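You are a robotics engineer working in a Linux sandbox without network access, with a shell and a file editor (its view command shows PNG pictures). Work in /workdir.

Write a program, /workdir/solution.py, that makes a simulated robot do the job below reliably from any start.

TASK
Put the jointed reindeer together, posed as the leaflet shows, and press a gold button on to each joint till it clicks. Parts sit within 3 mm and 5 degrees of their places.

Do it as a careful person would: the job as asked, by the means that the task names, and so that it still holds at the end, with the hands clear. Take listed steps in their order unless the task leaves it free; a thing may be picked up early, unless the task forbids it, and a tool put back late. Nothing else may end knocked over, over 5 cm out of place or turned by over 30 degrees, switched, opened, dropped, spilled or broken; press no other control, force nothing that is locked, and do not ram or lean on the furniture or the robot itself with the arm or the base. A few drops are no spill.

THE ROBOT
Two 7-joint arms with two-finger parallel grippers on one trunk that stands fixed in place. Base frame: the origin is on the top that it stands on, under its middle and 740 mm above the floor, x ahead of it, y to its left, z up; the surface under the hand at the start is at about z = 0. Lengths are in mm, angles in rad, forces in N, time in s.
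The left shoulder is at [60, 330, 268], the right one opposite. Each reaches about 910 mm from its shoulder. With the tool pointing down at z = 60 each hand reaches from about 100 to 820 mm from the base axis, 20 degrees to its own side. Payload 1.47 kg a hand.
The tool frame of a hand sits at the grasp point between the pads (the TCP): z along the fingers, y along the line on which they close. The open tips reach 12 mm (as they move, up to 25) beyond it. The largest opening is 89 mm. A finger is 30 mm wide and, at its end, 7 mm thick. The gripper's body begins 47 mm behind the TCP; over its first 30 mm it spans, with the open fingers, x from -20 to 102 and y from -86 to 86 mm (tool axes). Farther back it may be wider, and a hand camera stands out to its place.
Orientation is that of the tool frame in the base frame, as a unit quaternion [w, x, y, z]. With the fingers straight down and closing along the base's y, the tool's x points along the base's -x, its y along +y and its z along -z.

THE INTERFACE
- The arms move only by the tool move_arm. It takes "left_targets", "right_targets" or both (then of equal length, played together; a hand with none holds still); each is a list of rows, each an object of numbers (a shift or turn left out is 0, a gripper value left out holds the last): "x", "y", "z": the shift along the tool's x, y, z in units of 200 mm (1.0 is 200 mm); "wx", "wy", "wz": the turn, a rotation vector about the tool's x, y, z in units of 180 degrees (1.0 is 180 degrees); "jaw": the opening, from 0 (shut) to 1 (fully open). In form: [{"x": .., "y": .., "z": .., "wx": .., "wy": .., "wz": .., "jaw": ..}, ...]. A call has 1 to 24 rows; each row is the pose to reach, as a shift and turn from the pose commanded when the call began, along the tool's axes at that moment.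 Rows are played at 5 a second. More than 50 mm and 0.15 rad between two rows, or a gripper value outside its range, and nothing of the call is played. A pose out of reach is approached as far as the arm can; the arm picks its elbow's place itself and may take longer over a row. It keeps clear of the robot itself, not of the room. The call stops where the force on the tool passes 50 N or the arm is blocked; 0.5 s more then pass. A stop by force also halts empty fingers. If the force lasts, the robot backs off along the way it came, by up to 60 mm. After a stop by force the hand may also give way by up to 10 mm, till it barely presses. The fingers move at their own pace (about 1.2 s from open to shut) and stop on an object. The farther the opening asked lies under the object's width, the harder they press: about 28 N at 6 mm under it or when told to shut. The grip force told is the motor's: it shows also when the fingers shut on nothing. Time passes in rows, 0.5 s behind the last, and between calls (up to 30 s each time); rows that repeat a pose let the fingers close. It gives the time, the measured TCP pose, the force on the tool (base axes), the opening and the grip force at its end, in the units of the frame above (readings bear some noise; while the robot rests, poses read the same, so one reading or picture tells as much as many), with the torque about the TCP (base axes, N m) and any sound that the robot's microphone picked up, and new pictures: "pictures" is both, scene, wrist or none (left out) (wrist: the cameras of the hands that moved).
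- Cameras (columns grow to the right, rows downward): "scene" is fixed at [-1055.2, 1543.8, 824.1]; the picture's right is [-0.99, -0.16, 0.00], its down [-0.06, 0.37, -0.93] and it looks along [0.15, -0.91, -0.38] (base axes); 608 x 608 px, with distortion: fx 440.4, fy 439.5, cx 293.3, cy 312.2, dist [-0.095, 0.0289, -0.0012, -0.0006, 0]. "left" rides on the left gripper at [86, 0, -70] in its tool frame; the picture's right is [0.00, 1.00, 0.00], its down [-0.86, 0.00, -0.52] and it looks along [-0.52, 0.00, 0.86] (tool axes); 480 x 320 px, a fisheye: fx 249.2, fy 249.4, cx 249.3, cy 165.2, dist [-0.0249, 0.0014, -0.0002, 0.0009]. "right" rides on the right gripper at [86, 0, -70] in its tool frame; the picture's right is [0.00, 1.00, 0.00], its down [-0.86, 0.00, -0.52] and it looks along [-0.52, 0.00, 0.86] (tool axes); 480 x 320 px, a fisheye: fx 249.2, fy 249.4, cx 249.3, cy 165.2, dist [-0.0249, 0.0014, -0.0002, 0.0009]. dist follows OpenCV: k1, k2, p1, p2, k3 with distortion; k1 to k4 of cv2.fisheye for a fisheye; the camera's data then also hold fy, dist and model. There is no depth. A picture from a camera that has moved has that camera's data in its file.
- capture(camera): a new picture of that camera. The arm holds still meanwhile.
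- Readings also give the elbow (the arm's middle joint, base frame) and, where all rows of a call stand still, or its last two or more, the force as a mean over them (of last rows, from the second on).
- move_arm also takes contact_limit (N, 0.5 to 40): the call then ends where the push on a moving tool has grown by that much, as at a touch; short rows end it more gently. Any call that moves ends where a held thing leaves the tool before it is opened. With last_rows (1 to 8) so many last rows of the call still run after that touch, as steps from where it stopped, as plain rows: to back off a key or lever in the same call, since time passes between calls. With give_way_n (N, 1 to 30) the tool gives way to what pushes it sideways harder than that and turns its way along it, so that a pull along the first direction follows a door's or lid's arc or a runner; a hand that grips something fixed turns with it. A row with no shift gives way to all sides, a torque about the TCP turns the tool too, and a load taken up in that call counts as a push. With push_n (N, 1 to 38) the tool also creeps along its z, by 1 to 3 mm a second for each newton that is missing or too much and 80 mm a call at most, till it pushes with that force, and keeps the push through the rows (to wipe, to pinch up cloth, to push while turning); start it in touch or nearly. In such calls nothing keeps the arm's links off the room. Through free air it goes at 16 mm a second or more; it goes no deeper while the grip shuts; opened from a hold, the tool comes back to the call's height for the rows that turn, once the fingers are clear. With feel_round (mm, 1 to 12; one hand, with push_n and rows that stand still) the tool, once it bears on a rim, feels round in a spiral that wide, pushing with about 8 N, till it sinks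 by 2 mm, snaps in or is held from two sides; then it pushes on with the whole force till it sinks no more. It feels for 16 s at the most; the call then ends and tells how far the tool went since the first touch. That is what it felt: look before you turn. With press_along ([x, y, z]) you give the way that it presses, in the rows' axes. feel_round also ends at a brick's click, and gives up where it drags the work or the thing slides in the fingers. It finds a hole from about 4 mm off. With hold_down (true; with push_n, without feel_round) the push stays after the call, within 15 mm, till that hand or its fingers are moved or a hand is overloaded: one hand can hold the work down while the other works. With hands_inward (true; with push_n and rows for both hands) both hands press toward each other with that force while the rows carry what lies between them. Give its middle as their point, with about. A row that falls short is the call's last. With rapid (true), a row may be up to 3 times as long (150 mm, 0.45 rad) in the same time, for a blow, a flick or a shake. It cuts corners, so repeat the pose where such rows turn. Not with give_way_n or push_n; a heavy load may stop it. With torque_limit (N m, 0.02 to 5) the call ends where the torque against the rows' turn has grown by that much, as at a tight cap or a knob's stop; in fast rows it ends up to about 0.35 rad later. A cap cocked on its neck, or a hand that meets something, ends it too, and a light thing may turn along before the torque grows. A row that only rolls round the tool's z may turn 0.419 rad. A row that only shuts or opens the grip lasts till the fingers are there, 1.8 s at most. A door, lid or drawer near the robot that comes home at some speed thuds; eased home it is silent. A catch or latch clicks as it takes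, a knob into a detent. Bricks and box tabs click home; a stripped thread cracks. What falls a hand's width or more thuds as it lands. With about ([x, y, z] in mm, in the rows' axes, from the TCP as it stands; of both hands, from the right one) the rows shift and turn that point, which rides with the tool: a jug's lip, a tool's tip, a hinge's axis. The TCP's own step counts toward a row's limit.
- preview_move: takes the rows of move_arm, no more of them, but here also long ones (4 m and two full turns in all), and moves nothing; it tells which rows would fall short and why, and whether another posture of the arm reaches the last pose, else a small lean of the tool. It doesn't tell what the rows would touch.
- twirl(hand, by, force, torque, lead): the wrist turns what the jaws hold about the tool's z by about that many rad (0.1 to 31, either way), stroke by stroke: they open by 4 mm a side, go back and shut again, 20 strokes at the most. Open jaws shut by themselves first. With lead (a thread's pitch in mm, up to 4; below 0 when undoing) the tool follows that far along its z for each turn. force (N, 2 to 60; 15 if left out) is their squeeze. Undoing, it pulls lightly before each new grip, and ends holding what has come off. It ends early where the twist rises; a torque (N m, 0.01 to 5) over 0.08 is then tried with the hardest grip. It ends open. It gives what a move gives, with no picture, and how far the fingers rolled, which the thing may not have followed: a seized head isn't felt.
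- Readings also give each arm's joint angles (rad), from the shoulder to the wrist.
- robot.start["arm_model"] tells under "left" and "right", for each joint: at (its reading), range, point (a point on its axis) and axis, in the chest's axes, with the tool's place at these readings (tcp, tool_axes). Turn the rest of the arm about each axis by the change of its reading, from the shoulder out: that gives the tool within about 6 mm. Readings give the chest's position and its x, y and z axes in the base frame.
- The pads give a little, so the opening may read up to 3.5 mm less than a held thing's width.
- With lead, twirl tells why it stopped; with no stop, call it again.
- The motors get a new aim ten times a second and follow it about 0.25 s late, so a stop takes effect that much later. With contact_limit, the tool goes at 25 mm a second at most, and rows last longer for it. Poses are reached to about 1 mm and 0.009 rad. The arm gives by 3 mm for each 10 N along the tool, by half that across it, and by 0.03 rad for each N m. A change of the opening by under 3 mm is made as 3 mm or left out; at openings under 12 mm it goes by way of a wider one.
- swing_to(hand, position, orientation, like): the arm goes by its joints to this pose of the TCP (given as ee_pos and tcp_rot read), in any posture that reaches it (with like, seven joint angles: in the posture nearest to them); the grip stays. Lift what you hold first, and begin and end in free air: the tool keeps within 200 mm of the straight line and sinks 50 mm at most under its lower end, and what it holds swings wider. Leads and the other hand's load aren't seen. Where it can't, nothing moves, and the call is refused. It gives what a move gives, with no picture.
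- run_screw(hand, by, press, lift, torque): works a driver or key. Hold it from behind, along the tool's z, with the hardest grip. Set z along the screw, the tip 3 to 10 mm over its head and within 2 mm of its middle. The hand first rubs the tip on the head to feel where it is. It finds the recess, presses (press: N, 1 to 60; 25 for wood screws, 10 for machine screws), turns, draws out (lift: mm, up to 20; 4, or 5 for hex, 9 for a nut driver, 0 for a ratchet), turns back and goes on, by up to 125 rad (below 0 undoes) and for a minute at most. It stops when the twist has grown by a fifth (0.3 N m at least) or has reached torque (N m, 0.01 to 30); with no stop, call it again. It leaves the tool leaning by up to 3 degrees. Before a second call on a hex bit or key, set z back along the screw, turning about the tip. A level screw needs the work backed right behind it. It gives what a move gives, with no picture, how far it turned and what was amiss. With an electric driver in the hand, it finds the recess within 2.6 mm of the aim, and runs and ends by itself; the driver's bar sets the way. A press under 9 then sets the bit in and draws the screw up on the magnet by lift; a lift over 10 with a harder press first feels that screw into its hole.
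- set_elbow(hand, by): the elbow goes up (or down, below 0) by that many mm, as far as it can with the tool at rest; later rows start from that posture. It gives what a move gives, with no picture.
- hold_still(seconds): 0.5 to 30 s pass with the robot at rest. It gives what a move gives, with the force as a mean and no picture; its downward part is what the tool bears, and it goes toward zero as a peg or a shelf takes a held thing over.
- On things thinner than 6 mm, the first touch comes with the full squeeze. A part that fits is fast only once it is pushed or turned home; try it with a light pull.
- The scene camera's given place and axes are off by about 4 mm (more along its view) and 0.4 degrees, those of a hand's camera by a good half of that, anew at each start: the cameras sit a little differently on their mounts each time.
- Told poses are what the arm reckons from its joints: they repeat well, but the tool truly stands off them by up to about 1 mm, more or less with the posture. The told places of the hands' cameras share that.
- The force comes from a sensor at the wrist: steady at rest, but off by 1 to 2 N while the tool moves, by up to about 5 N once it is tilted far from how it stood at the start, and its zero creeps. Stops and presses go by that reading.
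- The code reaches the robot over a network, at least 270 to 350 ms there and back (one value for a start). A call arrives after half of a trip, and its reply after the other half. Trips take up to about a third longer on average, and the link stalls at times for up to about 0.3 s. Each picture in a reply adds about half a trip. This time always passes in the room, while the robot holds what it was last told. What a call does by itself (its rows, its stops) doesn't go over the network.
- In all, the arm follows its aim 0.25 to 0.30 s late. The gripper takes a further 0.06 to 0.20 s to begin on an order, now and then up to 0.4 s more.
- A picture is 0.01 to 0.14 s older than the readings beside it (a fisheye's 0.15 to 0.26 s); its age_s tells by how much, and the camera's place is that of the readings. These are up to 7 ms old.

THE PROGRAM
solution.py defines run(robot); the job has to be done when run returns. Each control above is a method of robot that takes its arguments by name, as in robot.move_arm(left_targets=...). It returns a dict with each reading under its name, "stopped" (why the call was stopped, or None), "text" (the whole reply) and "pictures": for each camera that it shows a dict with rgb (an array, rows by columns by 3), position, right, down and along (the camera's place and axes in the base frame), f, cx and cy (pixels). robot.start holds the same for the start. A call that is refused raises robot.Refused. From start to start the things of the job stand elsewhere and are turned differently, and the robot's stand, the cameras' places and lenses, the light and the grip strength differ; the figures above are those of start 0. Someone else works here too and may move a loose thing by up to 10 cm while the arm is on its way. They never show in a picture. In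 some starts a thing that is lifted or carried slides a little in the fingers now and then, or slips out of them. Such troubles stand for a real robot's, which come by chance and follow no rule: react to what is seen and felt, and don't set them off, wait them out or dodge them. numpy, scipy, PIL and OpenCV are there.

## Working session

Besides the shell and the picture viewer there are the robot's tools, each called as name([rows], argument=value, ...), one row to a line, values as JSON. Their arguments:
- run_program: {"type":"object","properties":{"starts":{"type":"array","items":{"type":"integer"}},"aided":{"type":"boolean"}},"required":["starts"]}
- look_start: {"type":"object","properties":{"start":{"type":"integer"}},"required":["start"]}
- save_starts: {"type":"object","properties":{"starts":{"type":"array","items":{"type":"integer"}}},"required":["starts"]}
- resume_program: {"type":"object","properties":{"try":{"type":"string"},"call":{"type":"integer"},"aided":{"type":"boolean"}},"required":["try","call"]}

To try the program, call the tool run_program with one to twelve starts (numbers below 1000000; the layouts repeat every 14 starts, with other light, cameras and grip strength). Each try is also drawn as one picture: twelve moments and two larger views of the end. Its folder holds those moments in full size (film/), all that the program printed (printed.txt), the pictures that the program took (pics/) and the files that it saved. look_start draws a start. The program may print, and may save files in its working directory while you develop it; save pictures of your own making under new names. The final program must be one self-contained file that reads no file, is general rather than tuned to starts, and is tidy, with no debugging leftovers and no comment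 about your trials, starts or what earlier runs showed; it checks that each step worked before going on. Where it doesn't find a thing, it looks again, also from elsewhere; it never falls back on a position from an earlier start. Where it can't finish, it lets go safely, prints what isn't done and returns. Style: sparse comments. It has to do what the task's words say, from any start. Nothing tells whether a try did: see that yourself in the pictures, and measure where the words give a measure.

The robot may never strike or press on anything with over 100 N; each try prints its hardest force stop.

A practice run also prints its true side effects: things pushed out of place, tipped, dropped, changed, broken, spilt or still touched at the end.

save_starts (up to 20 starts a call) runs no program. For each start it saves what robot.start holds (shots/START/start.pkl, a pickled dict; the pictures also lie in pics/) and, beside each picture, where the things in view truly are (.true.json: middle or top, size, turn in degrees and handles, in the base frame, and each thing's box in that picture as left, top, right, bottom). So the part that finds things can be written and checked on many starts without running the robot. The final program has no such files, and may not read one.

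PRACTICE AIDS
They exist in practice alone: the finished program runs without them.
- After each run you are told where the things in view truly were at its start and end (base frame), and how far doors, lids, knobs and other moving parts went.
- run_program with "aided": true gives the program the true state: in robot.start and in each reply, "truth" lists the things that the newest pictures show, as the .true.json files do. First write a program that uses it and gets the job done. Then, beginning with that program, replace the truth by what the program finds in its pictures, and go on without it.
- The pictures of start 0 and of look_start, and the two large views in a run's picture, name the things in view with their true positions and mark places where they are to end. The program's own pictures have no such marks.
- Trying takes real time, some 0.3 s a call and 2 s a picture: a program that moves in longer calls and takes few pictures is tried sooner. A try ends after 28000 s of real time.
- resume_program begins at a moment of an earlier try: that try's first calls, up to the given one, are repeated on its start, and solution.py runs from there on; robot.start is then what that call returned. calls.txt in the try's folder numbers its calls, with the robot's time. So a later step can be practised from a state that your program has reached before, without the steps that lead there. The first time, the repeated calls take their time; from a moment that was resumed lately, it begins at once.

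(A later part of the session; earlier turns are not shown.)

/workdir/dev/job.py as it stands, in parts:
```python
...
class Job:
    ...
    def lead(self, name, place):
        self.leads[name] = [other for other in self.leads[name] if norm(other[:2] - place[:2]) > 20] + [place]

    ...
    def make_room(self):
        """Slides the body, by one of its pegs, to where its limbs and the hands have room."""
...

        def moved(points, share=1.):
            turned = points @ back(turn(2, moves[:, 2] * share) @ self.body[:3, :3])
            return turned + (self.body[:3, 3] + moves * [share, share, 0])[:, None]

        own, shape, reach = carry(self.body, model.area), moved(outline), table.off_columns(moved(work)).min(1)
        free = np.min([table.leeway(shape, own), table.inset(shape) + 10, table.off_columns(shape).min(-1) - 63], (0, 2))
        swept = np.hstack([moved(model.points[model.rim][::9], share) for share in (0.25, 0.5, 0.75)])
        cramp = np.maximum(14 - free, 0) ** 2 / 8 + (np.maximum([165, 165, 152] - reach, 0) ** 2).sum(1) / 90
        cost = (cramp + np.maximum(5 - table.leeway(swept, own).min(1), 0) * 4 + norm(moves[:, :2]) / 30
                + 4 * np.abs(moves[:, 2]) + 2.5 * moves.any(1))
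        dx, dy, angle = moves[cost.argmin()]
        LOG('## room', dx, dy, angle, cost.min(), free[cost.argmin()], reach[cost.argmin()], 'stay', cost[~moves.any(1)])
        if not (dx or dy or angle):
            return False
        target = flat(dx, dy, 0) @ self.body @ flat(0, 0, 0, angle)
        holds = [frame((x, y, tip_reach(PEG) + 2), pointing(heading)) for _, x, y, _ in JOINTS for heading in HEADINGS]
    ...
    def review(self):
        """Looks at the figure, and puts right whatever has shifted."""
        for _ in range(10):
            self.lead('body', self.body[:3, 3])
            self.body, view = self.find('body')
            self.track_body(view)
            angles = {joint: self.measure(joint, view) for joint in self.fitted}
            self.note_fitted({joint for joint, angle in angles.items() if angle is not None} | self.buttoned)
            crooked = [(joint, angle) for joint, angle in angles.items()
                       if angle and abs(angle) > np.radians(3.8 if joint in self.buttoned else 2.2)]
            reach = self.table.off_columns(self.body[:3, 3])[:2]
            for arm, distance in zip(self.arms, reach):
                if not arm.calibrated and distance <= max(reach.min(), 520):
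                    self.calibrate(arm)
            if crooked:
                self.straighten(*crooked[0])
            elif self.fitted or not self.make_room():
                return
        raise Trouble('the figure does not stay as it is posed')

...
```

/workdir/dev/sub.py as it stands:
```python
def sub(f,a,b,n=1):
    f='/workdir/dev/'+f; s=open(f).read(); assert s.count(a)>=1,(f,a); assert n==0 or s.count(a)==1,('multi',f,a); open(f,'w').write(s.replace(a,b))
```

```bash
cd /workdir/dev; cat vis.py
```

```text
import copy
import cv2
from scipy.spatial import KDTree
from scipy import fft, ndimage
from kin import *
from shapes import *


def hull(circles):
    around = np.linspace(0, 2 * np.pi, 72, endpoint=False)
    points = np.vstack([np.c_[x + r * np.cos(around), y + r * np.sin(around)] for x, y, r in circles])
    return cv2.convexHull(points.astype(np.float32))[:, 0].astype(float)


def inside(polygon, points):
    side = np.roll(polygon, -1, 0) - polygon
    out = np.c_[side[:, 1], -side[:, 0]]
    return (points[..., :2] @ out.T <= (polygon * out).sum(1)).all(-1)


def tint(rgb, mat):
    """Red over green and green over blue, as logarithms, against the mat's colour."""
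    return -np.diff(np.log((rgb + 8) / (mat + 8)), axis=-1)


def circle(count):
    around = np.linspace(0, 2 * np.pi, count, endpoint=False)
    return np.c_[np.cos(around), np.sin(around), 0 * around]


class Plate:
    """A flat painted part. Its frame lies in its top face."""
    height, yaws = THICK, np.linspace(0, 2 * np.pi, 60, endpoint=False)

    def __init__(self, name, spacing=1.5):
        self.name = name
        self.solid, self.paint = ([(c, hull(circles)) for c, circles in group] for group in DRAWINGS[name])
        points, normals = [], []
        for _, polygon in self.solid + self.paint:
            ring = np.vstack([polygon, polygon[0]])
            side = np.diff(ring, axis=0)
            run = np.r_[0, np.cumsum(norm(side))]
            at = np.arange(0.3, run[-1], min(spacing, run[-1] / 20))
            points.append(np.c_[np.interp(at, run, ring[:, 0]), np.interp(at, run, ring[:, 1]), 0 * at])
            way = (side / norm(side)[:, None])[np.searchsorted(run, at) - 1]
            normals.append(np.c_[way[:, 1], -way[:, 0], 0 * at])
        points, normals = np.vstack(points), np.vstack(normals)
        deep, within, beyond, far = (self.colour_at(points + normals * d) for d in (-1.5, -0.15, 0.15, 1.5))
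        keep = (norm(within - beyond) > 45) & within.any(1) & (deep == within).all(1) & (far == beyond).all(1)
        self.points, self.normals, self.within, self.beyond = points[keep], normals[keep], within[keep], beyond[keep]
        self.rim = ~self.beyond.any(1)
        grid = np.mgrid[-100:101:CELL, -100:101:CELL, 0:1].reshape(3, -1).T
        self.area = grid[self.covers(grid)]
        self.middle = self.area.mean(0)
        self.tint = tint(self.colour_at(self.area), np.array(COLOURS['mat']))

    def covers(self, points):
        return np.any([inside(polygon, points) for _, polygon in self.solid], 0)

    def colour_at(self, points):
        out = np.zeros(points.shape[:-1] + (3,))
        for colour, polygon in self.solid + self.paint:
            out[inside(polygon, points)] = COLOURS[colour]
        return out * self.covers(points)[..., None]

    def less(self, cover):
        """The same part, without what lies under or next to the given places."""
        rest, tree = copy.copy(self), KDTree(cover)
        for fields in (('points', 'normals', 'within', 'beyond', 'rim'), ('area', 'tint')):
            keep = tree.query(getattr(self, fields[0]))[0] > 6
            for field in fields:
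                setattr(rest, field, getattr(self, field)[keep])
        return rest

    def edges(self, eye):
        """Clean edges as seen from the eye: points, outward normals and the change of colour, where known."""
        wall = ((eye - self.points) * self.normals).sum(1) / max(eye[2], 1) * THICK
        keep = ~self.rim | (wall < 0.3)
        change = (self.beyond - self.within) * ~self.rim[:, None]
        return self.points[keep], self.normals[keep], change[keep]


class Button:
    """A gold button. Its frame lies at the foot of its shallow dome."""
    name, radius, height, yaws, middle = 'button', 7., 8.3, [0.], np.zeros(3)

    def __init__(self):
        self.normals = circle(48)
        self.points = self.normals * self.radius
        self.area = np.vstack([circle(6) * 2, circle(14) * 5])
        self.tint = np.tile(tint(np.array(COLOURS['brass']), np.array(COLOURS['mat'])), (len(self.area), 1))

    def edges(self, eye):
        near = self.normals @ eye > self.radius
        top, foot = near | (eye[2] > 0), near | (eye[2] < -self.height)
        side = np.cross(UP, eye) / norm(eye[:2])
        sides = np.repeat([side, -side], 4, 0)
        drop = UP * self.height * np.tile([0.2, 0.4, 0.6, 0.8], 2)[:, None]
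        points = np.vstack([self.points[top], self.points[foot] - UP * self.height, sides * self.radius - drop])
        return points, np.vstack([self.normals[top], self.normals[foot], sides]), 0 * points


class View:
    """A hand camera's picture; pose takes the camera's frame to the base frame."""

    def __init__(self, picture, tcp, fix):
        axes = Rotation.from_matrix(np.c_[picture['right'], picture['down'], picture['along']]).as_matrix()
        self.tool = frame(tcp, axes @ MOUNT.T)
        self.pose = self.tool @ frame(LENS, MOUNT) @ fix
        self.focal, self.centre = np.array([picture['f'], picture['fy']]), np.array([picture['cx'], picture['cy']])
        self.dist = np.r_[np.array(picture['dist'], float)[::-1], 1]
        self.rgb = cv2.GaussianBlur(np.asarray(picture['rgb'], np.float32), (0, 0), 0.6)
        rows, cols = np.indices(self.rgb.shape[:2])
        self.clear = (norm((np.dstack([cols, rows]) - self.centre) / self.focal) < 0.95).astype(np.uint8)
        self.clear[:3] = self.clear[-3:] = self.clear[:, :3] = self.clear[:, -3:] = 0

    def pixels(self, c):
        radius = np.hypot(c[..., 0], c[..., 1]) + 1e-9
        angle = np.minimum(np.arctan2(radius, c[..., 2]), 1.5)
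        return self.centre + self.focal * c[..., :2] * (angle * np.polyval(self.dist, angle ** 2) / radius)[..., None]

    def project(self, points):
        return self.pixels(carry(inv(self.pose), points))

    def tints(self, points):
        """Tints at places, and whether they show. The mat, the bluest thing there is, serves as the reference."""
        pixels = cv2.blur(self.rgb, (5, 5))[(self.clear > 0) & (self.rgb[..., 2] > 0.3 * self.rgb.mean())][::7]
        order = np.argsort(pixels[:, 2] / (pixels[:, 0] + 1))
        mat, uv = np.median(pixels[order[int(0.82 * len(order)):]], 0), self.project(points)
        return tint(self.sample(self.rgb, uv), mat), self.sample(self.clear, uv) > 0

    def hide(self, points):
        cv2.fillConvexPoly(self.clear, cv2.convexHull(self.project(points).round().astype(np.int32)), 0)

    def hide_balls(self, balls):
        around = np.linspace(0, 2 * np.pi, 12, endpoint=False)[:, None]
        for *centre, radius in balls:
            way = centre - self.pose[:3, 3]
            if way @ self.pose[:3, 2] > 0.2 * norm(way):
                _, u, v = np.linalg.svd([way])[2]
                outline = centre + (radius + 6) * (u * np.cos(around) + v * np.sin(around))
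                self.hide(np.maximum(outline, (-np.inf, -np.inf, 10)))

    def hide_fingers(self, tool, width):
        y, z = width / 2, tip_reach(width)
        for side in (-1, 1):
            for section in ([(y - 1.5, z + 1), (y + 10, z + 1), (y - 1.5, z - 42), (y + 17, z - 42)],
                            [(y - 2, z - 38), (y + 20, z - 38), (0, -70), (80, -70)]):
                self.hide(carry(tool, [(x, side * a, b) for x in (-17, 17) for a, b in section]))

    def sample(self, image, uv):
        return cv2.remap(image, np.array(uv, np.float32, ndmin=3, order='C'), None, cv2.INTER_LINEAR).reshape(uv.shape[:-1] + image.shape[2:])

    def match(self, model, seen, span):
        """Looks for the model's edges up to span pixels from where the pose `seen` (camera frame) puts them."""
        points, normals, change = model.edges(inv(seen)[:3, 3])
        uv = self.pixels(carry(seen, points))
        along = self.pixels(carry(seen, points + 0.1 * np.cross(UP, normals))) - uv
        along /= norm(along)[:, None] + 1e-9
        across = along[:, ::-1] * [1, -1]
        across *= np.sign(((self.pixels(carry(seen, points + 0.1 * normals)) - uv) * across).sum(1))[:, None]
        shown = self.sample(self.clear, uv) > 0
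        steps = np.arange(-span - 1, span + 1.1, 0.5)
        line = uv[:, None] + steps[:, None] * across[:, None]
        profile = sum(self.sample(self.rgb, line + s * along[:, None]) for s in (-1, 0, 1)) / 3
        slope = (profile[:, 2:] - profile[:, :-2]) / (profile.mean((1, 2))[:, None, None] + 15)
        known = change.any(1)
        strength = np.where(known[:, None], (slope * (change / (norm(change)[:, None] + 1e-9))[:, None]).sum(2), norm(slope))
        a, b, c = strength[:, :-2], strength[:, 1:-1], strength[:, 2:]
        score = b * ((b >= a) & (b > c)) * np.exp(-0.7 * (steps[2:-2] / span) ** 2)
        k, n = score.argmax(1), np.arange(len(uv))
        a, b, c = a[n, k], b[n, k], c[n, k]
        shift = steps[k + 2] + 0.25 * np.clip((a - c) / np.minimum(a - 2 * b + c, -1e-6), -1, 1)
        weight = np.clip((b - 0.04) / 0.1, 0, 1) * (score[n, k] > 0) * np.where(known, 1, 0.7)
        return points[shown], (uv + shift[:, None] * across)[shown], across[shown], weight[shown]


def adjust(sights, sigma, spans=(6, 4, 2.5, 2)):
    """Fits parameters with prior spread sigma. A sight is (view, model, function from parameters to pose in the camera).

    Returns the parameters, the share of visible edges that were met, and the number of visible edges."""
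    sigma = np.array(sigma, float)
    x, share, count = np.zeros(len(sigma)), 0., 0
    for span in spans:
        found = [view.match(model, seen(x * sigma), span) for view, model, seen in sights]
        weight = np.concatenate([f[3] for f in found])
        count = len(weight)
        if count < 8:
            return x * sigma, 0., count

        def misses(x):
            return np.concatenate([((view.pixels(carry(seen(x * sigma), points)) - uv) * across).sum(1)
                                   for (view, _, seen), (points, uv, across, _) in zip(sights, found)])

        miss = misses(x)
        J = np.stack([(misses(x + 1e-3 * e) - miss) / 1e-3 for e in np.eye(len(x))], 1)
        step = np.zeros(len(x))
        for soft in np.geomspace(span, max(span / 5, 0.5), 8):
            w = weight / (1 + ((miss + J @ step) / soft) ** 2) ** 2
            step = -np.linalg.solve(J.T @ (J * w[:, None]) + np.eye(len(x)), J.T @ (w * miss) + x)
        x += step
        share = np.mean((np.abs(miss + J @ step) < 1) & (weight > 0.2))
    return x * sigma, share, count


def locate(model, views, guess, sigma, spans=(6, 4, 2.5, 2)):
    sights = [(v, model, lambda x, T=inv(v.pose) @ guess: T @ nudge(x)) for v in views]
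    x, share, count = adjust(sights, sigma, spans)
    return guess @ nudge(x), share, count


def relocate(model, view, guess, sigma=LEVEL):
    """Pose and share of edges met for a thing that is at or near the guess."""
    tries = [locate(model, [view], guess, sigma, spans)[:2] for spans in ((4, 3, 2), (12, 8, 5, 3, 2))]
    return max(tries, key=lambda found: found[1])


def lattice(low, high, z, cell=CELL):
    x, y = np.mgrid[low[0]:high[0]:cell, low[1]:high[1]:cell]
    return np.dstack([x, y, 0 * x + z])


def suspects(model, view, low, high, count):
    """Flat poses at which the picture's edges and tints are most like the model's."""
    eye = view.pose[:3, 3]
    grid = lattice(np.maximum(low, eye[:2] - 1.8 * eye[2]), np.minimum(high, eye[:2] + 1.8 * eye[2]), 10.)
    if min(grid.shape[:2]) < 10:
        return []
    tints, shown = view.tints(grid)
    light = np.log(view.sample(cv2.GaussianBlur(view.rgb, (0, 0), 150 / eye[2]), view.project(grid)) + 15)
    gx, gy = np.gradient(light, axis=(0, 1))
    grain = np.dstack([(gx * gx - gy * gy).sum(2), 2 * (gx * gy).sum(2)]) / ((gx * gx + gy * gy).sum(2, keepdims=True) + 0.015)
    tints = np.clip(tints, -0.8, 1.3)
    image = np.dstack([grain, tints, (tints ** 2).sum(2), shown]) * ndimage.binary_erosion(shown)[..., None]
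    size = [fft.next_fast_len(n + 46, True) for n in shown.shape]
    spectrum = fft.rfft2(image.astype(np.float32).transpose(2, 0, 1), size)
    scores = []
    for yaw in model.yaws:
        T = flat(0, 0, 0, yaw) @ frame(-model.middle)
        doubled = 2 * (np.arctan2(model.normals[:, 1], model.normals[:, 0]) + yaw)
        paint = np.c_[2 * model.tint, -np.ones(len(model.area)), 0.25 - (model.tint ** 2).sum(1)] / len(model.area)
        kernel = np.zeros((*size, 6), np.float32)
        for points, part, values in ((model.points, kernel[..., :2], np.c_[np.cos(doubled), np.sin(doubled)] / len(doubled)),
                                     (model.area, kernel[..., 2:], paint)):
            np.add.at(part, tuple((carry(T, points)[:, :2] / CELL).round().astype(int).T), values)
        total = (spectrum * fft.rfft2(kernel.transpose(2, 0, 1).copy()).conj()).sum(0)
        scores.append(fft.irfft2(total, size)[:shown.shape[0], :shown.shape[1]])
    scores = np.array(scores)
    peaks = np.argwhere((scores == ndimage.maximum_filter(scores, (9, 5, 5), mode='wrap')) & (scores > 0.2))
    peaks = sorted(peaks, key=lambda at: -scores[tuple(at)])[:count]
    return [flat(*grid[i, j], model.yaws[k]) @ frame(-model.middle) for k, i, j in peaks]


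def likeness(model, view, pose):
    """From 0 to 1: how well the tints at the pose are the model's, and whether enough of it shows."""
    tints, shown = view.tints(carry(pose, model.area))
    if shown.mean() < 0.3:
        return 0.
    miss = norm(tints - model.tint)[shown] / (0.2 + 0.35 * norm(model.tint).mean())
    return np.exp(-0.5 * miss ** 2).mean() * min(shown.mean() + 0.35, 1)


def detect(model, view, low, high, count=8):
    """(score, pose) of the model's kind of thing in a picture, lying on the mat or on a rest; best first."""
    eye, found = view.pose[:3, 3], []
    for guess in suspects(model, view, low, high, count):
        for z in (model.height, REST + model.height)[:1 if model.name in ('body', 'button') else 2]:
            ray = carry(guess, model.middle) - eye
            pose, share, _ = locate(model, [view], frame(ray * (z - guess[2, 3]) / ray[2]) @ guess, LEVEL,
                                    np.geomspace(max(1100 / norm(ray), 3), 2, 4))
            found.append((share * likeness(model, view, pose), pose))
    out = []
    for score, pose in sorted(found, key=lambda f: -f[0]):
        if all(norm(carry(pose, model.middle) - carry(other[1], model.middle)) > (10 if model.name == 'button' else 30) for other in out):
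            out.append((score, pose))
    return out


class Table:
    """The work mat: where it lies, the room around it and what is on it."""

    def __init__(self, views, body, columns):
        grid = lattice((-400, -1300), (900, 1300), 0., 4.)
        steps, light, weight = np.zeros((2, *grid.shape[:2])), np.zeros(grid.shape[:2]), np.full(grid.shape[:2], 1e-3)
        for view in views:
            uv = view.project(grid)
            blue = np.log(view.sample(view.rgb, uv)[..., 2] + 10)
            shown = ndimage.binary_erosion(view.sample(view.clear, uv) > 0, iterations=2)
            steps += np.clip(np.gradient(blue), -0.1, 0.1) * shown
            light, weight = light + blue * shown, weight + shown
        a, b = (MAT_SIZE // 4).astype(int)
        along_y = ndimage.uniform_filter1d(steps[0] / weight, b, 1, origin=-(b // 2))
        along_x = ndimage.uniform_filter1d(steps[1] / weight, a, 0, origin=-(a // 2))
        score = along_y[a:, :-b] - along_y[:-a, :-b] + along_x[:-a, b:] - along_x[:-a, :-b]
        corner = grid[:-a, :-b, :2]
        score[(np.abs(corner + MAT_SIZE / 2 - body[:2, 3]) > MAT_SIZE / 2 - 30).any(2)] = -1
        i, j = np.unravel_index(score.argmax(), score.shape)
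        self.low, self.high, self.columns = corner[i, j], corner[i, j] + MAT_SIZE, columns

        # The dark floor shows past the open side; leaflets and a wall stand past the other.
        past = [light[rows, j:j + b].sum() / weight[rows, j:j + b].sum() for rows in (slice(i - 30, i - 10), slice(i + a + 10, i + a + 30))]
        low, high = np.minimum(self.low - (230, 145), -NEAR), np.maximum(self.high + (230, 145), NEAR)
        if past[0] < past[1]:
            self.room = Room(low - (300, 0), high, [(1, self.high[0])])
        else:
            self.room = Room(low, high + (300, 0), [(-1, self.low[0])])
        LOG('## mat', self.low, self.high, past, score.max())
        self.grid = lattice(self.low - 40, self.high + 40, 2.)
        self.taken = np.ones(self.grid.shape[:2], bool)
        for view in views:
            self.note(view)

    def note(self, view):
        tints, shown = view.tints(self.grid)
        shown &= norm(self.grid[..., :2] - view.pose[:2, 3]) < 1.4 * view.pose[2, 3]
        self.taken[shown] = ndimage.binary_opening(norm(tints) > 0.27, np.ones((2, 2)))[shown]

    def cells(self, points):
        at = np.clip(((points[..., :2] - self.grid[0, 0, :2]) / CELL).round().astype(int), 0, np.array(self.taken.shape) - 1)
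        return at[..., 0], at[..., 1]

    def distances(self, points):
        free = np.ones_like(self.taken)
        free[self.cells(points)] = False
        return ndimage.distance_transform_edt(free) * CELL

    def leeway(self, points, without):
        """How far places are from any thing, the one that covers `without` left aside."""
        others = self.taken & (self.distances(without) > 8)
        return (ndimage.distance_transform_edt(~others) * CELL)[self.cells(points)]

    def inset(self, points):
        return np.minimum(points[..., :2] - self.low, self.high - points[..., :2]).min(-1)

    def outward(self, place):
        away = np.r_[place[:2] - self.columns[self.off_columns(place).argmin()], 0]
        return away / norm(away)

    def off_columns(self, points):
        """Distances from the left arm's foot, the right arm's and the mast's."""
        return norm(points[..., None, :2] - self.columns)
```

```bash
cd /workdir/dev; cat arm.py dbg0.py build.py two.sh brief.sh
```

```text
from vis import *
import re


class Trouble(Exception):
    """A step did not work."""


def row(way):
    return dict(zip(('x', 'y', 'z', 'wx', 'wy', 'wz'), (way / np.repeat([200, np.pi], 3)).tolist()))


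class Arm:
    """One arm: its readings, straight moves, planned swings and pictures."""

    def __init__(self, robot, side):
        self.robot, self.side, self.chain = robot, side, Chain(robot.start, side)
        self.other = self.home = self.thing = self.held = None
        self.parked = self.calibrated = self.clicked = False
        self.floor, self.fix, self.trail, self.barred, self.passed = 280., np.eye(4), [], [], []
        self.rng = np.random.default_rng(0)
        self.read(robot.start)
        self.aim = self.pose
        balls = self.balls()
        self.room = Room(np.minimum(balls[:, :2].min(0) - 80, -NEAR), np.maximum(balls[:, :2].max(0) + 80, NEAR[1]))

    def read(self, reply):
        turned = Rotation.from_quat(np.roll(reply[self.side + '_tcp_rot'], -1))
        self.pose = frame(reply[self.side + '_ee_pos'], turned.as_matrix())
        self.q, self.width = np.array(reply[self.side + '_joint angles']), reply[self.side + '_grip_width']
        self.force = np.array(reply[self.side + '_ft_force'])
        self.clicked |= bool(re.search('heard:.*(snap|click)', reply.get('text') or ''))

    def balls(self, q=None):
        c, r, _ = self.chain.balls(self.q if q is None else q, hand_balls(self.width))
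        return np.vstack([np.c_[c, r], self.chain.foot])

    def loaded(self, width):
        """The hand's shape with what it holds."""
        load = carry(self.held, self.thing.points[::24] - UP * self.thing.height) if self.thing else np.zeros((0, 3))
        return np.vstack([hand_balls(width), np.c_[load, [0] * len(load)]])

    def space(self, hand=None, other=None):
        hand = self.loaded(self.width) if hand is None else hand
        fixed = self.other.balls(other)
        fixed[:, 3] += 20 * (fixed[:, 2] > 200)
        return Space(self.chain, hand, np.vstack([fixed, balls_of(MAST_SHAPE)]), self.room)

    def way_to(self, goal):
        way = inv(self.aim) @ goal
        return np.r_[way[:3, 3], spin_of(way)]

    def reaches(self, *poses):
        reply = self.robot.preview_move(**{self.side + '_targets': [row(self.way_to(pose)) for pose in poses]})
        LOG('preview', poses[-1][:3, 3], reply['text'][:200])
        return 'short by' not in reply['text']

    def move(self, goal=None, width=None, step=30., hold=0, orbit=0., **options):
        """Goes straight to the goal, or circles about that line. Returns whether it got there."""
        goal = self.aim if goal is None else goal
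        while True:
            start, way = self.aim, self.way_to(goal)
            count = int(max(norm(way[:3]) / step, norm(way[3:]) / 0.12)) + 1
            shares = np.r_[np.arange(1, count + 1) / count, [1] * hold][:24]
            jaw = {} if width is None else {'jaw': min(width / OPEN, 1.)}
            rows = [row(s * way + np.r_[circle(5)[k % 5], 0, 0, 0] * orbit * min(5 - 5 * s, 1)) | jaw for k, s in enumerate(shares)]
            reply = self.robot.move_arm(**{self.side + '_targets': rows}, **options)
            self.read(reply)
            self.aim = start @ nudge(way * shares[-1])
            LOG(self.side, 'move', self.aim[:3, 3].round(1), 'err', (self.pose - self.aim)[:3, 3].round(1), 'f', self.force, 'w', self.width, 'clr', int(self.space().clearance(self.q)), EXTRA(reply))
            if "on the row's line" in reply['text']:
                self.aim = start @ nudge(way * ((inv(start) @ self.pose)[:3, 3] @ way[:3]) / max(way[:3] @ way[:3], 1e-6))
            elif reply['stopped'] or 'short by' in reply['text'] or norm((self.pose - self.aim)[:3, 3]) > 12:
                self.aim = self.pose
                if 'contact_limit' not in options:
                    raise Trouble(reply['stopped'] or 'the arm fell short')
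            if reply['stopped'] or shares[-1] == 1:
                return not reply['stopped']

    def swing(self, goal, gap):
        path = self.space().route(self.q, goal, self.rng, gap, self.floor, self.passed[:-30:-1])
        if not path:
            LOG('NOROUTE', gap, self.q, goal)
            return False
        self.passed += path
        ahead = [q for a, b in zip(path, path[1:]) for q in np.linspace(a, b, int(np.abs(b - a)[:6].max()) + 2)[1:]]
        while ahead:
            q = ahead.pop(0)
            p, R = self.chain.pose(q)
            try:
                reply = self.robot.swing_to(hand=self.side, position=p.tolist(), like=q.tolist(),
                                            orientation=np.roll(Rotation.from_matrix(R).as_quat(), 1).tolist())
            except self.robot.Refused:
                LOG('REFUSED', self.side, gap, self.q, q, self.width)
                if np.abs(q - self.q).max() < 0.25:
                    self.barred.append(p)
                    return False
                ahead[:0] = (self.q + q) / 2, q
                continue
            self.read(reply)
            LOG(self.side, 'swing', p.round(), q, 'dq', np.abs(self.q - q).max().round(2), 'clr', int(self.space().clearance(self.q)), EXTRA(reply))
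            self.aim = self.pose if reply['stopped'] else frame(p, R)
            if reply['stopped']:
                raise Trouble(reply['stopped'])
            if np.abs(q - self.q).max() > 0.35:
                return False
        return True

    def entry(self, pose, width):
        """A pose in free air from which the tool can go straight to the given one."""
        hand = np.vstack([self.loaded(width), WRIST])
        centres = carry(pose, hand[:, :3])
        shifts = (np.arange(0, 160, 10)[:, None, None] * circle(16)).reshape(-1, 3)
        columns = np.array([self.chain.shoulder[:2], self.other.chain.shoulder[:2], (0, 0)])
        lack = -gaps((centres + shifts[:, None])[..., :2], hand[:, 3], columns, np.array([135, 115, 125])).min((1, 2))
        shift = shifts[(norm(shifts) + 4 * np.maximum(lack, 0)).argmin()]
        return raised(frame(shift) @ pose, max(self.floor + 10 - (centres[:, 2] - hand[:, 3]).min(), 0))

    def plans(self, options, width, moving=True, limit=np.inf):
        """(cost, option, poses, posture), best first, for options that are (penalty, poses to run through)."""
        space, found = self.space(hand_balls(width), self.other.home), []
        for index in np.argsort([penalty for penalty, _ in options], kind='stable'):
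            penalty, poses = options[index]
            if penalty + 2 >= min([plan[0] for plan in found] + [limit]):
                break
            poses = [self.entry(poses[0], width), *poses]
            penalty += 3 * sum(norm(place - poses[0][:3, 3]) < 50 for place in self.barred)
            found += [(cost + penalty, index, poses, q) for cost, q in space.choices(poses, self.q if moving else None)]
        return sorted(found, key=lambda plan: plan[0])

    def travel(self, postures):
        """Swings to the first of the postures that it finds a way to. Returns which one that is."""
        self.retreat()
        self.parked = False
        for gap in TRAVEL_GAP + np.array([14, 0, 0, -6]):
            for index, q in enumerate(postures):
                if self.swing(q, gap):
                    return index
        raise Trouble('no way there for the %s arm' % self.side)

    def enter(self, plans, width=None):
        """Brings the tool to the first pose of the best option that it can get to. Returns which one that is."""
        self.other.park()
        self.retreat()
        if width and width < self.width - 3:
            self.move(width=width)
        LOG('plans', [(round(p[0], 1), int(p[1])) for p in plans[:4]])
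        _, index, poses, _ = plans[self.travel([plan[3] for plan in plans[:4]])]
        self.trail = poses[:1]
        self.move(poses[1], width, hold=1 + int(abs((width or self.width) - self.width) / 14))
        self.trail = poses[:2]
        return index

    def park(self):
        if self.home is not None and not self.parked:
            self.travel([self.home])
            self.parked = True

    def lower(self, goal, step=2.):
        """Goes down to the goal unless it touches something first. Returns the height that is left."""
        self.move(goal, step=step, contact_limit=3.)
        return self.pose[2, 3] - goal[2, 3]

    def retreat(self):
        while self.trail:
            pose = self.trail.pop()
            if norm((pose - self.aim)[:3, 3]) > 3:
                self.move(pose)

    def look(self):
        view = View(self.robot.capture(camera=self.side)['pictures'][self.side], self.pose[:3, 3], self.fix)
        view.calibrated = self.calibrated
        view.hide_fingers(view.tool, self.width)
        view.hide_balls(np.vstack([self.space().fixed, self.chain.foot, self.balls()[:len(self.chain.link)]]))
        LOG(KEEP(view))
        return view
import pickle
import time
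np.set_printoptions(suppress=True, precision=2, linewidth=250, legacy='1.25')
LOGF = open('log.txt', 'w')
CALLS = [0]
T0 = time.process_time()
def LOG(*a):
    print('%4.0f %4d' % (time.process_time() - T0, CALLS[0]), *a, file=LOGF, flush=True)
def EXTRA(d):
    return ' / '.join(l for l in d['text'].split('\n') if not l.startswith(('left_','right_','chest','head pan','truth')) and 'allow a turn' not in l)[:400]
def PR(T): return '%s yaw %.1f tilt %s'%(T[:3,3].round(2),np.degrees(yaw_of(T)),np.degrees(T[2,:2]).round(1))
def WATCH(robot):
    out = open('truth.txt', 'w')
    def wrapped(f):
        def g(**k):
            d = f(**k)
            CALLS[0] += 1
            for t in d.get('truth', []) if isinstance(d, dict) else []:
                print(CALLS[0], t['name'], t.get('centre'), t.get('yaw'), t.get('size'), file=out, flush=True)
            return d
        return g
    for n in ('move_arm', 'swing_to', 'capture', 'preview_move'):
        try: setattr(robot, n, wrapped(getattr(robot, n)))
        except Exception as e: return e
def KEEP(view):
    with open('views.pkl', 'ab') as f:
        d = dict(view.__dict__, n=CALLS[0]); d['rgb'] = cv2.imencode('.png', view.rgb.round().astype(np.uint8))[1]; d['clear'] = cv2.imencode('.png', view.clear)[1]
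        pickle.dump(d, f)
    return 'look'

STATE = None
def RESUME(job):
    if STATE: job.note_fitted(set(STATE[0])); job.buttoned = set(STATE[1])
import sys,re
mods=sys.argv[1:]
local={'kin','shapes','vis','arm0','arm','eyes','job','find'}
imports=[];body=[]
for m in mods:
    lines=[]
    for l in open('/workdir/dev/'+m+'.py').read().split('\n'):
        k=re.match(r'(from|import) (\w+)',l)
        if k:
            if k.group(2) not in local and l not in imports: imports.append(l)
        else: lines.append(l)
    body.append('\n'.join(lines).strip('\n'))
imports.sort(key=lambda l:(l.startswith('from'),l))
open('/workdir/solution.py','w').write('\n'.join(imports)+'\n\n'+'\n\n\n'.join(body)+'\n')
#!/bin/bash
# two.sh "seeds a" "seeds b"
cd /workdir/dev; python3 build.py kin shapes vis arm dbg0 job
python3 sim.py $1 > /tmp/a.txt 2>&1 &
python3 sim.py $2 > /tmp/b.txt 2>&1; wait; cat /tmp/a.txt /tmp/b.txt | uniq -c
#!/bin/bash
# one line per run: threading results, troubles
for r in "$@"; do d=/workdir/runs/$r; echo "$r cpu $(tail -1 $d/log.txt | cut -c1-4) refused $(grep -c REFUSED $d/log.txt) noroute $(grep -c NOROUTE $d/log.txt) thread: $(grep '## thread' $d/log.txt | awk '{printf "%s ", $7}')"; grep -E "TROUBLE|heard: [^s]" $d/log.txt | cut -c6-260; grep "## held" $d/log.txt | tr -d '[]' | awk '($5*$5+$6*$6+$7*$7>3.5 || $11*$11+$12*$12>4 || $13<0.6)' | cut -c6-100; python3 /workdir/dev/ang.py $r | tail -1; done
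```

```bash
cd /workdir/dev; cat fake.py sim.py | cut -c1-240
```

```text
import sys,pickle,runpy,os
sys.path.insert(0,'/workdir/dev')
from kin import *
class Refused(Exception): pass
class Fake:
    Refused=Refused
    def __init__(s,k):
        s.start=pickle.load(open('/workdir/shots/%d/start.pkl'%k,'rb')); s.C={a:Chain(s.start,a) for a in SIDES}
        s.q={a:np.array(s.start[a+'_joint angles']) for a in SIDES}; s.w={a:88.8 for a in SIDES}; s.calls=0
        s.aim={a:s.T(a) for a in SIDES}
        s.mount={a:inv(s.T(a))@frame(p['position'],Rotation.from_matrix(np.c_[p['right'],p['down'],p['along']]).as_matrix()) for a in SIDES for p in [s.start['pictures'][a]]}; s.start.update({k:v for k,v in Fake.reply(s).items() if k!='pict
    def T(s,a): return frame(*s.C[a].pose(s.q[a]))
    def reply(s,text='',stopped=None):
        d=dict(text=text,stopped=stopped,pictures={}); s.calls+=1
        for a in SIDES:
            T=s.T(a); d[a+'_ee_pos']=T[:3,3].tolist(); d[a+'_tcp_rot']=np.roll(Rotation.from_matrix(T[:3,:3]).as_quat(),1).tolist(); d[a+'_joint angles']=s.q[a].tolist(); d[a+'_grip_width']=s.w[a]; d[a+'_ft_force']=[0,0,0]
        return d
    def move_arm(s,**kw):
        for a in SIDES:
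            rows=kw.get(a+'_targets')
            if rows:
                assert len(rows)<=24; A=s.aim[a]
                for r in rows:
                    s.aim[a]=A@nudge(np.array([r[k] for k in ('x','y','z','wx','wy','wz')])*np.repeat([200,np.pi],3))
                    s.q[a]=s.C[a].follow(s.q[a],s.aim[a])[0,-1]
                    if 'jaw' in r: s.w[a]=r['jaw']*OPEN
        return s.reply()
    def swing_to(s,hand,position,orientation,like): s.q[hand]=np.array(like); s.aim[hand]=s.T(hand); return s.reply()
    def preview_move(s,**kw): return s.reply()
    def render(s,pic,a): return pic['rgb']
    def capture(s,camera):
        d=s.reply(); p=dict(s.start['pictures'][camera]); T=s.T(camera)@s.mount[camera]
        p.update(position=T[:3,3],right=T[:3,0],down=T[:3,1],along=T[:3,2]); p['rgb']=s.render(p,camera); d['pictures'][camera]=p; return d
if __name__=='__main__':
    for k in sys.argv[1:]:
        os.makedirs('/tmp/fake/'+k,exist_ok=True); os.chdir('/tmp/fake/'+k); r=Fake(int(k))
        runpy.run_path('/workdir/solution.py')['run'](r); print(k,r.calls)
import os; os.environ['OMP_NUM_THREADS']='1'; os.environ['OPENBLAS_NUM_THREADS']='1'
from fake import *
from vis import *
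from lay import layout
import cam,glob,time
cv2.setNumThreads(1)
PL={n:Plate(n) for n in DRAWINGS}
g=np.mgrid[-100:100:.25,-100:100:.25,0:1].transpose(1,2,3,0)[:,:,0]
if os.path.exists('/tmp/tex.pkl'): TEX=pickle.load(open('/tmp/tex.pkl','rb'))
else:
    TEX={n:np.vstack([m.colour_at(g[i:i+50]) for i in range(0,800,50)]).astype(np.uint8) for n,m in PL.items()}; pickle.dump(TEX,open('/tmp/tex.pkl','wb'))
def centre(n):
    P=np.vstack([p for _,p in PL[n].solid]); return np.r_[(P.max(0)+P.min(0))/2,0]
def real(k):
    L=layout(k)
    for f in glob.glob('/workdir/runs/012*/views.pkl'):
        if int(f.split('start')[1].split('/')[0])%14==k:
            for d in pickle.load(open(f,'rb')):
                for t in d['truth']:
                    if 'button' in t['name'] and all(norm(np.array(t['centre'])-u['centre'])>5 for u in L): L.append(t)
    th=[];rests=[]
    for t in L:
        n=t['name'].replace('reindeer ','').replace('snap ',''); T=flat(*t['centre'][:2],0,np.radians(t['yaw']))
        if n in PL: th.append([n,raised(T,4 if n=='body' else 16)@frame(-centre(n))])
        elif n=='button': th.append([n,raised(T,8.3)])
        elif 'rest' in n: rests.append((T,np.array(t['size'][:2])/2))
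    W=flat(350,-45,0,np.pi) if k==1 else flat(0,0 if k in (2,5,6,8,10,12) else -305 if k==4 else -405,0)
    return th,rests,W
COL=np.array([[60,330],[60,-330],[0,0.]])
def rdist(r,p): return norm(np.maximum(np.abs(carry(inv(r[0]),np.r_[p[:2],0])[:2])-r[1],0))
def make(seed):
    rng=np.random.default_rng(seed); U=rng.uniform
    while True:
        if seed<14: th,rests,W=real(seed)
        else:
            W=[flat(0,0,0),flat(0,-405,0),flat(0,-405,0),flat(0,-305,0),flat(0,-200,0),flat(350,-45,0,np.pi),flat(350,300,0,np.pi)][seed%7]
            B=W@flat(U(140,220),U(-25,45),4,-np.pi/2+U(-.6,.6)); A=W@flat(U(150,280),U(250,315),0,U(-.6,.6)); H=W@flat(U(130,285),U(-260,-195),0,U(-.6,.6))
            th=[['body',B]]+[[n,A@flat(0,y,16,-np.pi/2)@frame(-centre(n))] for n,y in (('hind leg',86),('foreleg',29),('hind leg',-29),('foreleg',-86))]
            th+=[[n,H@flat(x,y,16,-np.pi/2)@frame(-centre(n))] for n,x,y in (('head',3,-40),('tail',-12,56))]
            rests=[(A,np.array([45,105])),(H,np.array([45,80]))]
        B=[t[1] for t in th if t[0]=='body'][0]; obs=rests+[(B,np.array([82,36]))]
        if seed>=14 and min(rdist(r,c) for r in obs for c in COL)<65: continue
        while sum(t[0]=='button' for t in th)<6:
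            p=carry(W,(U(-22,175),U(-270,280),8.3))
            if abs(carry(inv(W),p)[1])>65 and min(rdist(r,p) for r in obs)>25 and norm(COL-p[:2]).min()>76 and all(norm(t[1][:3,3]-p)>33 for t in th): th.append(['button',frame(p)])
        return th,rests,W
class Sim(Fake):
    def __init__(s,seed):
        super().__init__(seed if seed<14 else [10,0,3,4,4,1,1][seed%7]); s.th,s.rests,s.W=make(seed); s.held={a:None for a in SIDES}; s.snapped=[]; s.rng=np.random.default_rng(seed)
        p=dict(s.start['pictures']['left'],right=[1,0,0],down=[0,1,0],along=[0,0,1]); p['dist']=np.array(p['dist']); s.rays=cam.ray(p,np.dstack(np.indices((320,480))[::-1])).reshape(-1,3).astype(np.float32)
        s.fix={a:nudge(s.rng.normal(size=6)*np.repeat([1.2,.003],3)) for a in SIDES}; s.body=[t for t in s.th if t[0]=='body'][0]; s.log=open('sim.txt','w'); print([(a,f[:3,3].round(2),(spin_of(f)*1000).round(1)) for a,f in s.fix.items()],f
    def render(s,pic,a):
        C=s.T(a)@s.mount[a]@s.fix[a]
        def hit(T,sel=slice(None)):
            L=(inv(T)@C).astype(np.float32); d=s.rays[sel]@L[:3,:3].T; return L[:2,3]+d[:,:2]*(L[2,3]/np.maximum(-d[:,2:],1e-3))
        p=hit(s.W); im=np.full((len(p),3),200.); im[p[:,0]<-47]=70; im[(p[:,0]>-35)&(p[:,0]<385)&(p[:,1]>-405)&(p[:,1]<455)]=(105,113,122)
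        for T,h in s.rests: im[(np.abs(hit(raised(T,5)))<h).all(1)]=(195,158,112)
        for n,T in sorted(s.th,key=lambda t:t[1][2,3]):
            c=carry(inv(C),T[:3,3]); sel=np.flatnonzero(s.rays@c/norm(c)>np.cos(np.arcsin(min((14 if n=='button' else 105)/norm(c),1))))
            if n=='button':
                for z in np.linspace(-8.3,0,9): im[sel[norm(hit(T@frame((0,0,z)),sel))<7]]=(200,150,70) if z==0 else (120,85,35)
            else:
                i=np.clip(((hit(T,sel)+100)*4).round(),0,799).astype(int); c=TEX[n][i[:,0],i[:,1]]; im[sel[c.any(1)]]=c[c.any(1)]
        return (cv2.GaussianBlur(im.reshape(320,480,3),(0,0),.8)+s.rng.normal(size=(320,480,1))*2).clip(0,255).astype(np.uint8)
    def reply(s,**kw):
        for a,h in s.held.items():
            if h: h[0][1]=s.T(a)@h[1]
        return super().reply(**kw)
    def swing_to(s,**kw):
        a=kw['hand']; h=s.held[a]
        if h and os.environ.get('SLIDE') and h[0][0]!='button' and len(h)==2:
            v=np.array([s.rng.uniform(-4,4),0,s.rng.uniform(-4,1),0,s.rng.uniform(-.15,.15)*(s.rng.random()<.5),s.rng.uniform(-.06,.06)]); print('slide',h[0][0],v.round(2),file=s.log)
            s.held[a]=(h[0],frame((0,0,23))@nudge(v)@frame((0,0,-23))@h[1],1)
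        return super().swing_to(**kw)
    def move_arm(s,**kw):
        a=[a for a in SIDES if a+'_targets' in kw][0]; w0=s.w[a]; super().move_arm(**kw); s.calls-=1; text=''; T=s.T(a); h=s.held[a]
        if s.w[a]==0 and w0>0:
            for t in s.th:
                for x,y,z,w in ([(j[1],j[2],5,5) for j in JOINTS] if t[0]=='body' else [(*e[:2],0,e[3]) for e in [GRIPS[t[0]]]+ENDS.get(t[0],[])]):
                    c=carry(inv(T)@t[1],(x,y,z))
                    if abs(c[0])<16 and abs(c[1])<(w0-w)/2 and 10<c[2]<tip_reach(w): s.held[a]=(t,flat(0,-c[1],0)@inv(T)@t[1]); s.w[a]=w
        elif h:
            n,P=h[0]; on=min(norm(carry(s.body[1],(j[1],j[2],0))[:2]-P[:2,3]) for j in JOINTS)<1.4
            if s.w[a]>w0: print('release',n,'%.2f'%min(norm(carry(s.body[1],(j[1],j[2],0))[:2]-P[:2,3]) for j in JOINTS),file=s.log,flush=True); s.held[a]=None; h[0][1]=flat(*P[:2,3],(8.3+8*on) if n=='button' else 4+4*on,yaw_of(P))
            elif n=='button' and on and P[2,3]<15: text='heard: snap'; s.snapped.append(1)
        return s.reply(text=text)
if __name__=='__main__':
    for k in sys.argv[1:]:
        os.system('rm -rf /tmp/fake/'+k); os.makedirs('/tmp/fake/'+k,exist_ok=True); os.chdir('/tmp/fake/'+k); r=Sim(int(k)); t=time.time(); print('--- seed',k)
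        open('things.txt','w').write('\n'.join('%s %s %d'%(n,T[:2,3].round(),np.degrees(yaw_of(T))) for n,T in r.th))
        runpy.run_path('/workdir/solution.py')['run'](r); print('    calls',r.calls,'snaps',len(r.snapped),'cpu %d'%(time.time()-t),flush=True)
```

```bash
cd /workdir/runs; ls; ls 027_start22; cat 027_start22/printed.txt | head -20
```

```text
002_start6
003_start6
005_start1
006_start7
007_start7
008_start10
009_start10
010_start10
011_start0
011_start1
011_start4
011_start8
012_start0
012_start1
012_start12
012_start19
012_start29
012_start3
012_start4
012_start8
013_start10
013_start3
014_start3
015_start3
016_start10
016_start3
016_start4
016_start6
017_start6
018_start6
019_start6
020_start6
021_start6
022_start0
022_start1
022_start2
022_start5
022_start7
022_start8
023_start10
024_start7
025_start12
025_start7
025_start8
026_start10
027_start11
027_start12
027_start13
027_start20
027_start22
027_start9
calls.txt
film
film.png
log.txt
pics
printed.txt
solution.py
truth.txt
views.pkl
Trying again: stopped (right hand): the arm was blocked (upper arm on something outside); the commanded pose is now the measured one
Trying again: the arm fell short
Trying again: the button did not click
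Trying again: the button did not click
Trying again: the button did not click
The reindeer is finished.
```

```bash
cd /workdir/dev; cat > /tmp/ed.py <<'E'
import sys; sys.path.insert(0,'/workdir/dev')
from sub import sub
sub('job.py',"np.maximum([165, 165, 152] - reach, 0)","np.maximum([165, 165, 159] - reach, 0)")
sub('job.py',"""        for _ in range(10):
            self.lead('body', self.body[:3, 3])""","""        for count in range(10):
            self.lead('body', self.body[:3, 3])""")
sub('job.py',"elif self.fitted or not self.make_room():","elif self.fitted or count > 2 or not self.make_room():")
sub('job.py',"np.radians(3.8 if joint in self.buttoned else 2.2)","np.radians(3.2 if joint in self.buttoned else 2.2)")
E
python3 /tmp/ed.py; grep -h "## room" /workdir/runs/02[2-7]*/log.txt | cut -c1-200; bash two.sh "10 2 5 6" "8 12 0 1"; grep -H "## room" /tmp/fake/{10,2,5,6,8,12,0,1}/log.txt | cut -c1-200
```

```text
  27   37 ## room 72.0 -24.0 0.0 5.043597005407639 22.80350850198276 [717.43 163.89 429.49] stay [158.5]
  33   53 ## room 0.0 0.0 0.0 0.0019982950845431006 22.0 [718.15 164.58 430.3 ] stay [0.]
  28   51 ## room 32.0 -16.0 -0.12 4.41718054784077 14.080329430824165 [357.07 180.99 147.31] stay [238.78]
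  32   67 ## room 0.0 0.0 0.0 0.2168082975273571 14.458148285376126 [356.71 181.54 147.58] stay [0.22]
  29   52 ## room 16.0 16.0 0.0 3.273851241782264 18.0 [259.38 287.44 150.67] stay [4.57]
  33   69 ## room 0.0 0.0 0.0 0.03621657015828123 16.1245154965971 [259.49 287.02 150.19] stay [0.04]
  29   54 ## room 64.0 24.0 0.0 4.788705847446296 16.1245154965971 [231.13 322.29 151.04] stay [300.01]
  33   69 ## room 0.0 0.0 0.0 0.0 16.0 [231.56 322.76 152.03] stay [0.]
  28   37 ## room 88.0 -24.0 0.0 5.6079956630456085 16.75906094845601 [664.33 162.53 386.64] stay [527.13]
  35   52 ## room 0.0 0.0 0.0 0.017085325354609104 16.22305414610065 [663.74 163.76 386.85] stay [0.02]
  30   48 ## room 0.0 0.0 0.0 1.378032538504023 14.0 [288.54 272.58 140.86] stay [1.38]
  28   60 ## room 72.0 16.0 0.0 5.017058714043644 16.1245154965971 [260.75 307.56 149.71] stay [214.62]
  33   75 ## room 0.0 0.0 0.0 0.08368321168469775 17.08800749063506 [261.15 306.91 149.26] stay [0.08]
  25   37 ## room 88.0 -24.0 0.0 5.607075103658914 16.78606242492492 [664.41 162.55 386.71] stay [526.66]
  31   52 ## room 0.0 0.0 0.0 0.025164159163274642 16.28987049176675 [663.85 163.5  386.78] stay [0.03]
  28   49 ## room 0.0 0.0 0.0 1.5634272776923033 12.649110640673518 [288.65 272.62 141.04] stay [1.56]
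  27   53 ## room 16.0 8.0 0.0 3.096284793999944 18.0 [289.13 257.28 152.67] stay [3.22]
  32   69 ## room 0.0 0.0 0.0 0.0 20.0 [288.51 257.49 152.18] stay [0.]
  22   31 ## room 72.0 -24.0 -0.24 6.093833133190174 14.560219778561036 [661.16 161.94 384.31] stay [222.12]
  29   50 ## room 0.0 0.0 0.0 0.10867865253623328 14.560219778561036 [660.95 161.87 384.04] stay [0.11]
  26   59 ## room 72.0 16.0 0.0 5.0130054579754235 16.1245154965971 [260.84 307.46 149.79] stay [213.44]
  30   74 ## room 0.0 0.0 0.0 0.08891022723310701 17.88854381999832 [260.22 307.66 149.17] stay [0.09]
  23   33 ## room 64.0 -8.0 0.0 4.866925573627958 15.231546211727817 [656.24 160.58 383.15] stay [216.48]
  28   51 ## room 0.0 0.0 0.0 0.1516225806010344 15.231546211727817 [655.91 161.31 383.2 ] stay [0.15]
  25   48 ## room 0.0 0.0 0.0 0.4139473907118804 34.52535300326414 [264.15 284.95 145.9 ] stay [0.41]
  25   48 ## room 0.0 0.0 0.0 1.8883910238120618 12.0 [288.9  272.51 140.82] stay [1.89]
  22   30 ## room 72.0 -16.0 0.0 4.962200085875967 21.803309472623596 [656.6  164.43 399.95] stay [178.75]
  27   45 ## room 0.0 0.0 0.0 0.0 21.671842178022587 [657.51 165.51 400.56] stay [0.]
Still running in the background as job /tmp/bash_jobs.1000/5c58619a62eb (pid 6162).
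```

```bash
tail -n +27 /tmp/bash_jobs.1000/5c58619a62eb/stdout
```

```text
  22   30 ## room 72.0 -16.0 0.0 4.962200085875967 21.803309472623596 [656.6  164.43 399.95] stay [178.75]
  27   45 ## room 0.0 0.0 0.0 0.0 21.671842178022587 [657.51 165.51 400.56] stay [0.]
      1 --- seed 10
      1 The reindeer is finished.
      1     calls 514 snaps 12 cpu 133
      1 --- seed 2
      1 The reindeer is finished.
      1     calls 483 snaps 12 cpu 152
      1 --- seed 5
      1 The reindeer is finished.
      1     calls 519 snaps 12 cpu 221
      1 --- seed 6
      1 The reindeer is finished.
      1     calls 522 snaps 12 cpu 123
      1 --- seed 8
      1 The reindeer is finished.
      1     calls 536 snaps 12 cpu 403
      1 --- seed 12
      1 The reindeer is finished.
      1     calls 541 snaps 12 cpu 190
      1 --- seed 0
      1 The reindeer is finished.
      1     calls 491 snaps 12 cpu 113
      1 --- seed 1
      1 The reindeer is finished.
      1     calls 431 snaps 12 cpu 60
/tmp/fake/10/log.txt:  43   54 ## room 24.0 0.0 0.0 3.3 14.0 [299.48 252.71 160.1 ] stay [5.83]
/tmp/fake/10/log.txt:  48   71 ## room 0.0 0.0 0.0 0.0 14.0 [299.44 252.79 160.15] stay [0.]
/tmp/fake/2/log.txt:  43   47 ## room 24.0 16.0 0.0 3.4700823506680054 18.110770276274835 [262.8  289.48 158.12] stay [6.39]
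/tmp/fake/2/log.txt:  47   63 ## room 0.0 0.0 0.0 0.005887473311212012 18.110770276274835 [262.78 289.62 158.27] stay [0.01]
/tmp/fake/5/log.txt:  40   55 ## room 72.0 24.0 0.0 5.032948951161009 18.973665961010276 [235.7  325.69 158.47] stay [308.53]
/tmp/fake/5/log.txt:  47   70 ## room 0.0 0.0 0.0 0.0036272381895081653 16.492422502470642 [235.71 325.62 158.43] stay [0.]
/tmp/fake/6/log.txt:  38   48 ## room 0.0 0.0 0.0 2.006735377584606 32.55764119219941 [263.64 286.01 145.56] stay [2.01]
/tmp/fake/8/log.txt:  41   49 ## room 16.0 8.0 0.0 3.0984541606860803 24.08318915758459 [290.32 287.86 158.56] stay [3.6]
/tmp/fake/8/log.txt:  45   64 ## room 0.0 0.0 0.0 0.004361469250945525 24.08318915758459 [290.14 287.91 158.37] stay [0.]
/tmp/fake/12/log.txt:  41   61 ## room 80.0 16.0 0.0 5.262163590712022 18.439088914585774 [265.09 311.27 157.04] stay [224.38]
/tmp/fake/12/log.txt:  45   76 ## room 0.0 0.0 0.0 0.044872438226997484 16.1245154965971 [265.05 311.38 156.99] stay [0.04]
/tmp/fake/0/log.txt:  28   37 ## room 72.0 -16.0 0.0 5.013365361084606 27.50065226420338 [709.94 162.78 423.1 ] stay [153.08]
/tmp/fake/0/log.txt:  35   53 ## room 0.0 0.0 0.0 0.053959547097175695 27.439551510177466 [710.14 162.8  423.27] stay [0.05]
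/tmp/fake/1/log.txt:  29   52 ## room 40.0 -24.0 -0.12 4.55455618937159 18.110770276274835 [367.25 177.46 157.67] stay [227.46]
/tmp/fake/1/log.txt:  33   68 ## room 0.0 0.0 0.0 0.020647262767236087 18.439088914585774 [367.17 177.52 157.64] stay [0.02]
```

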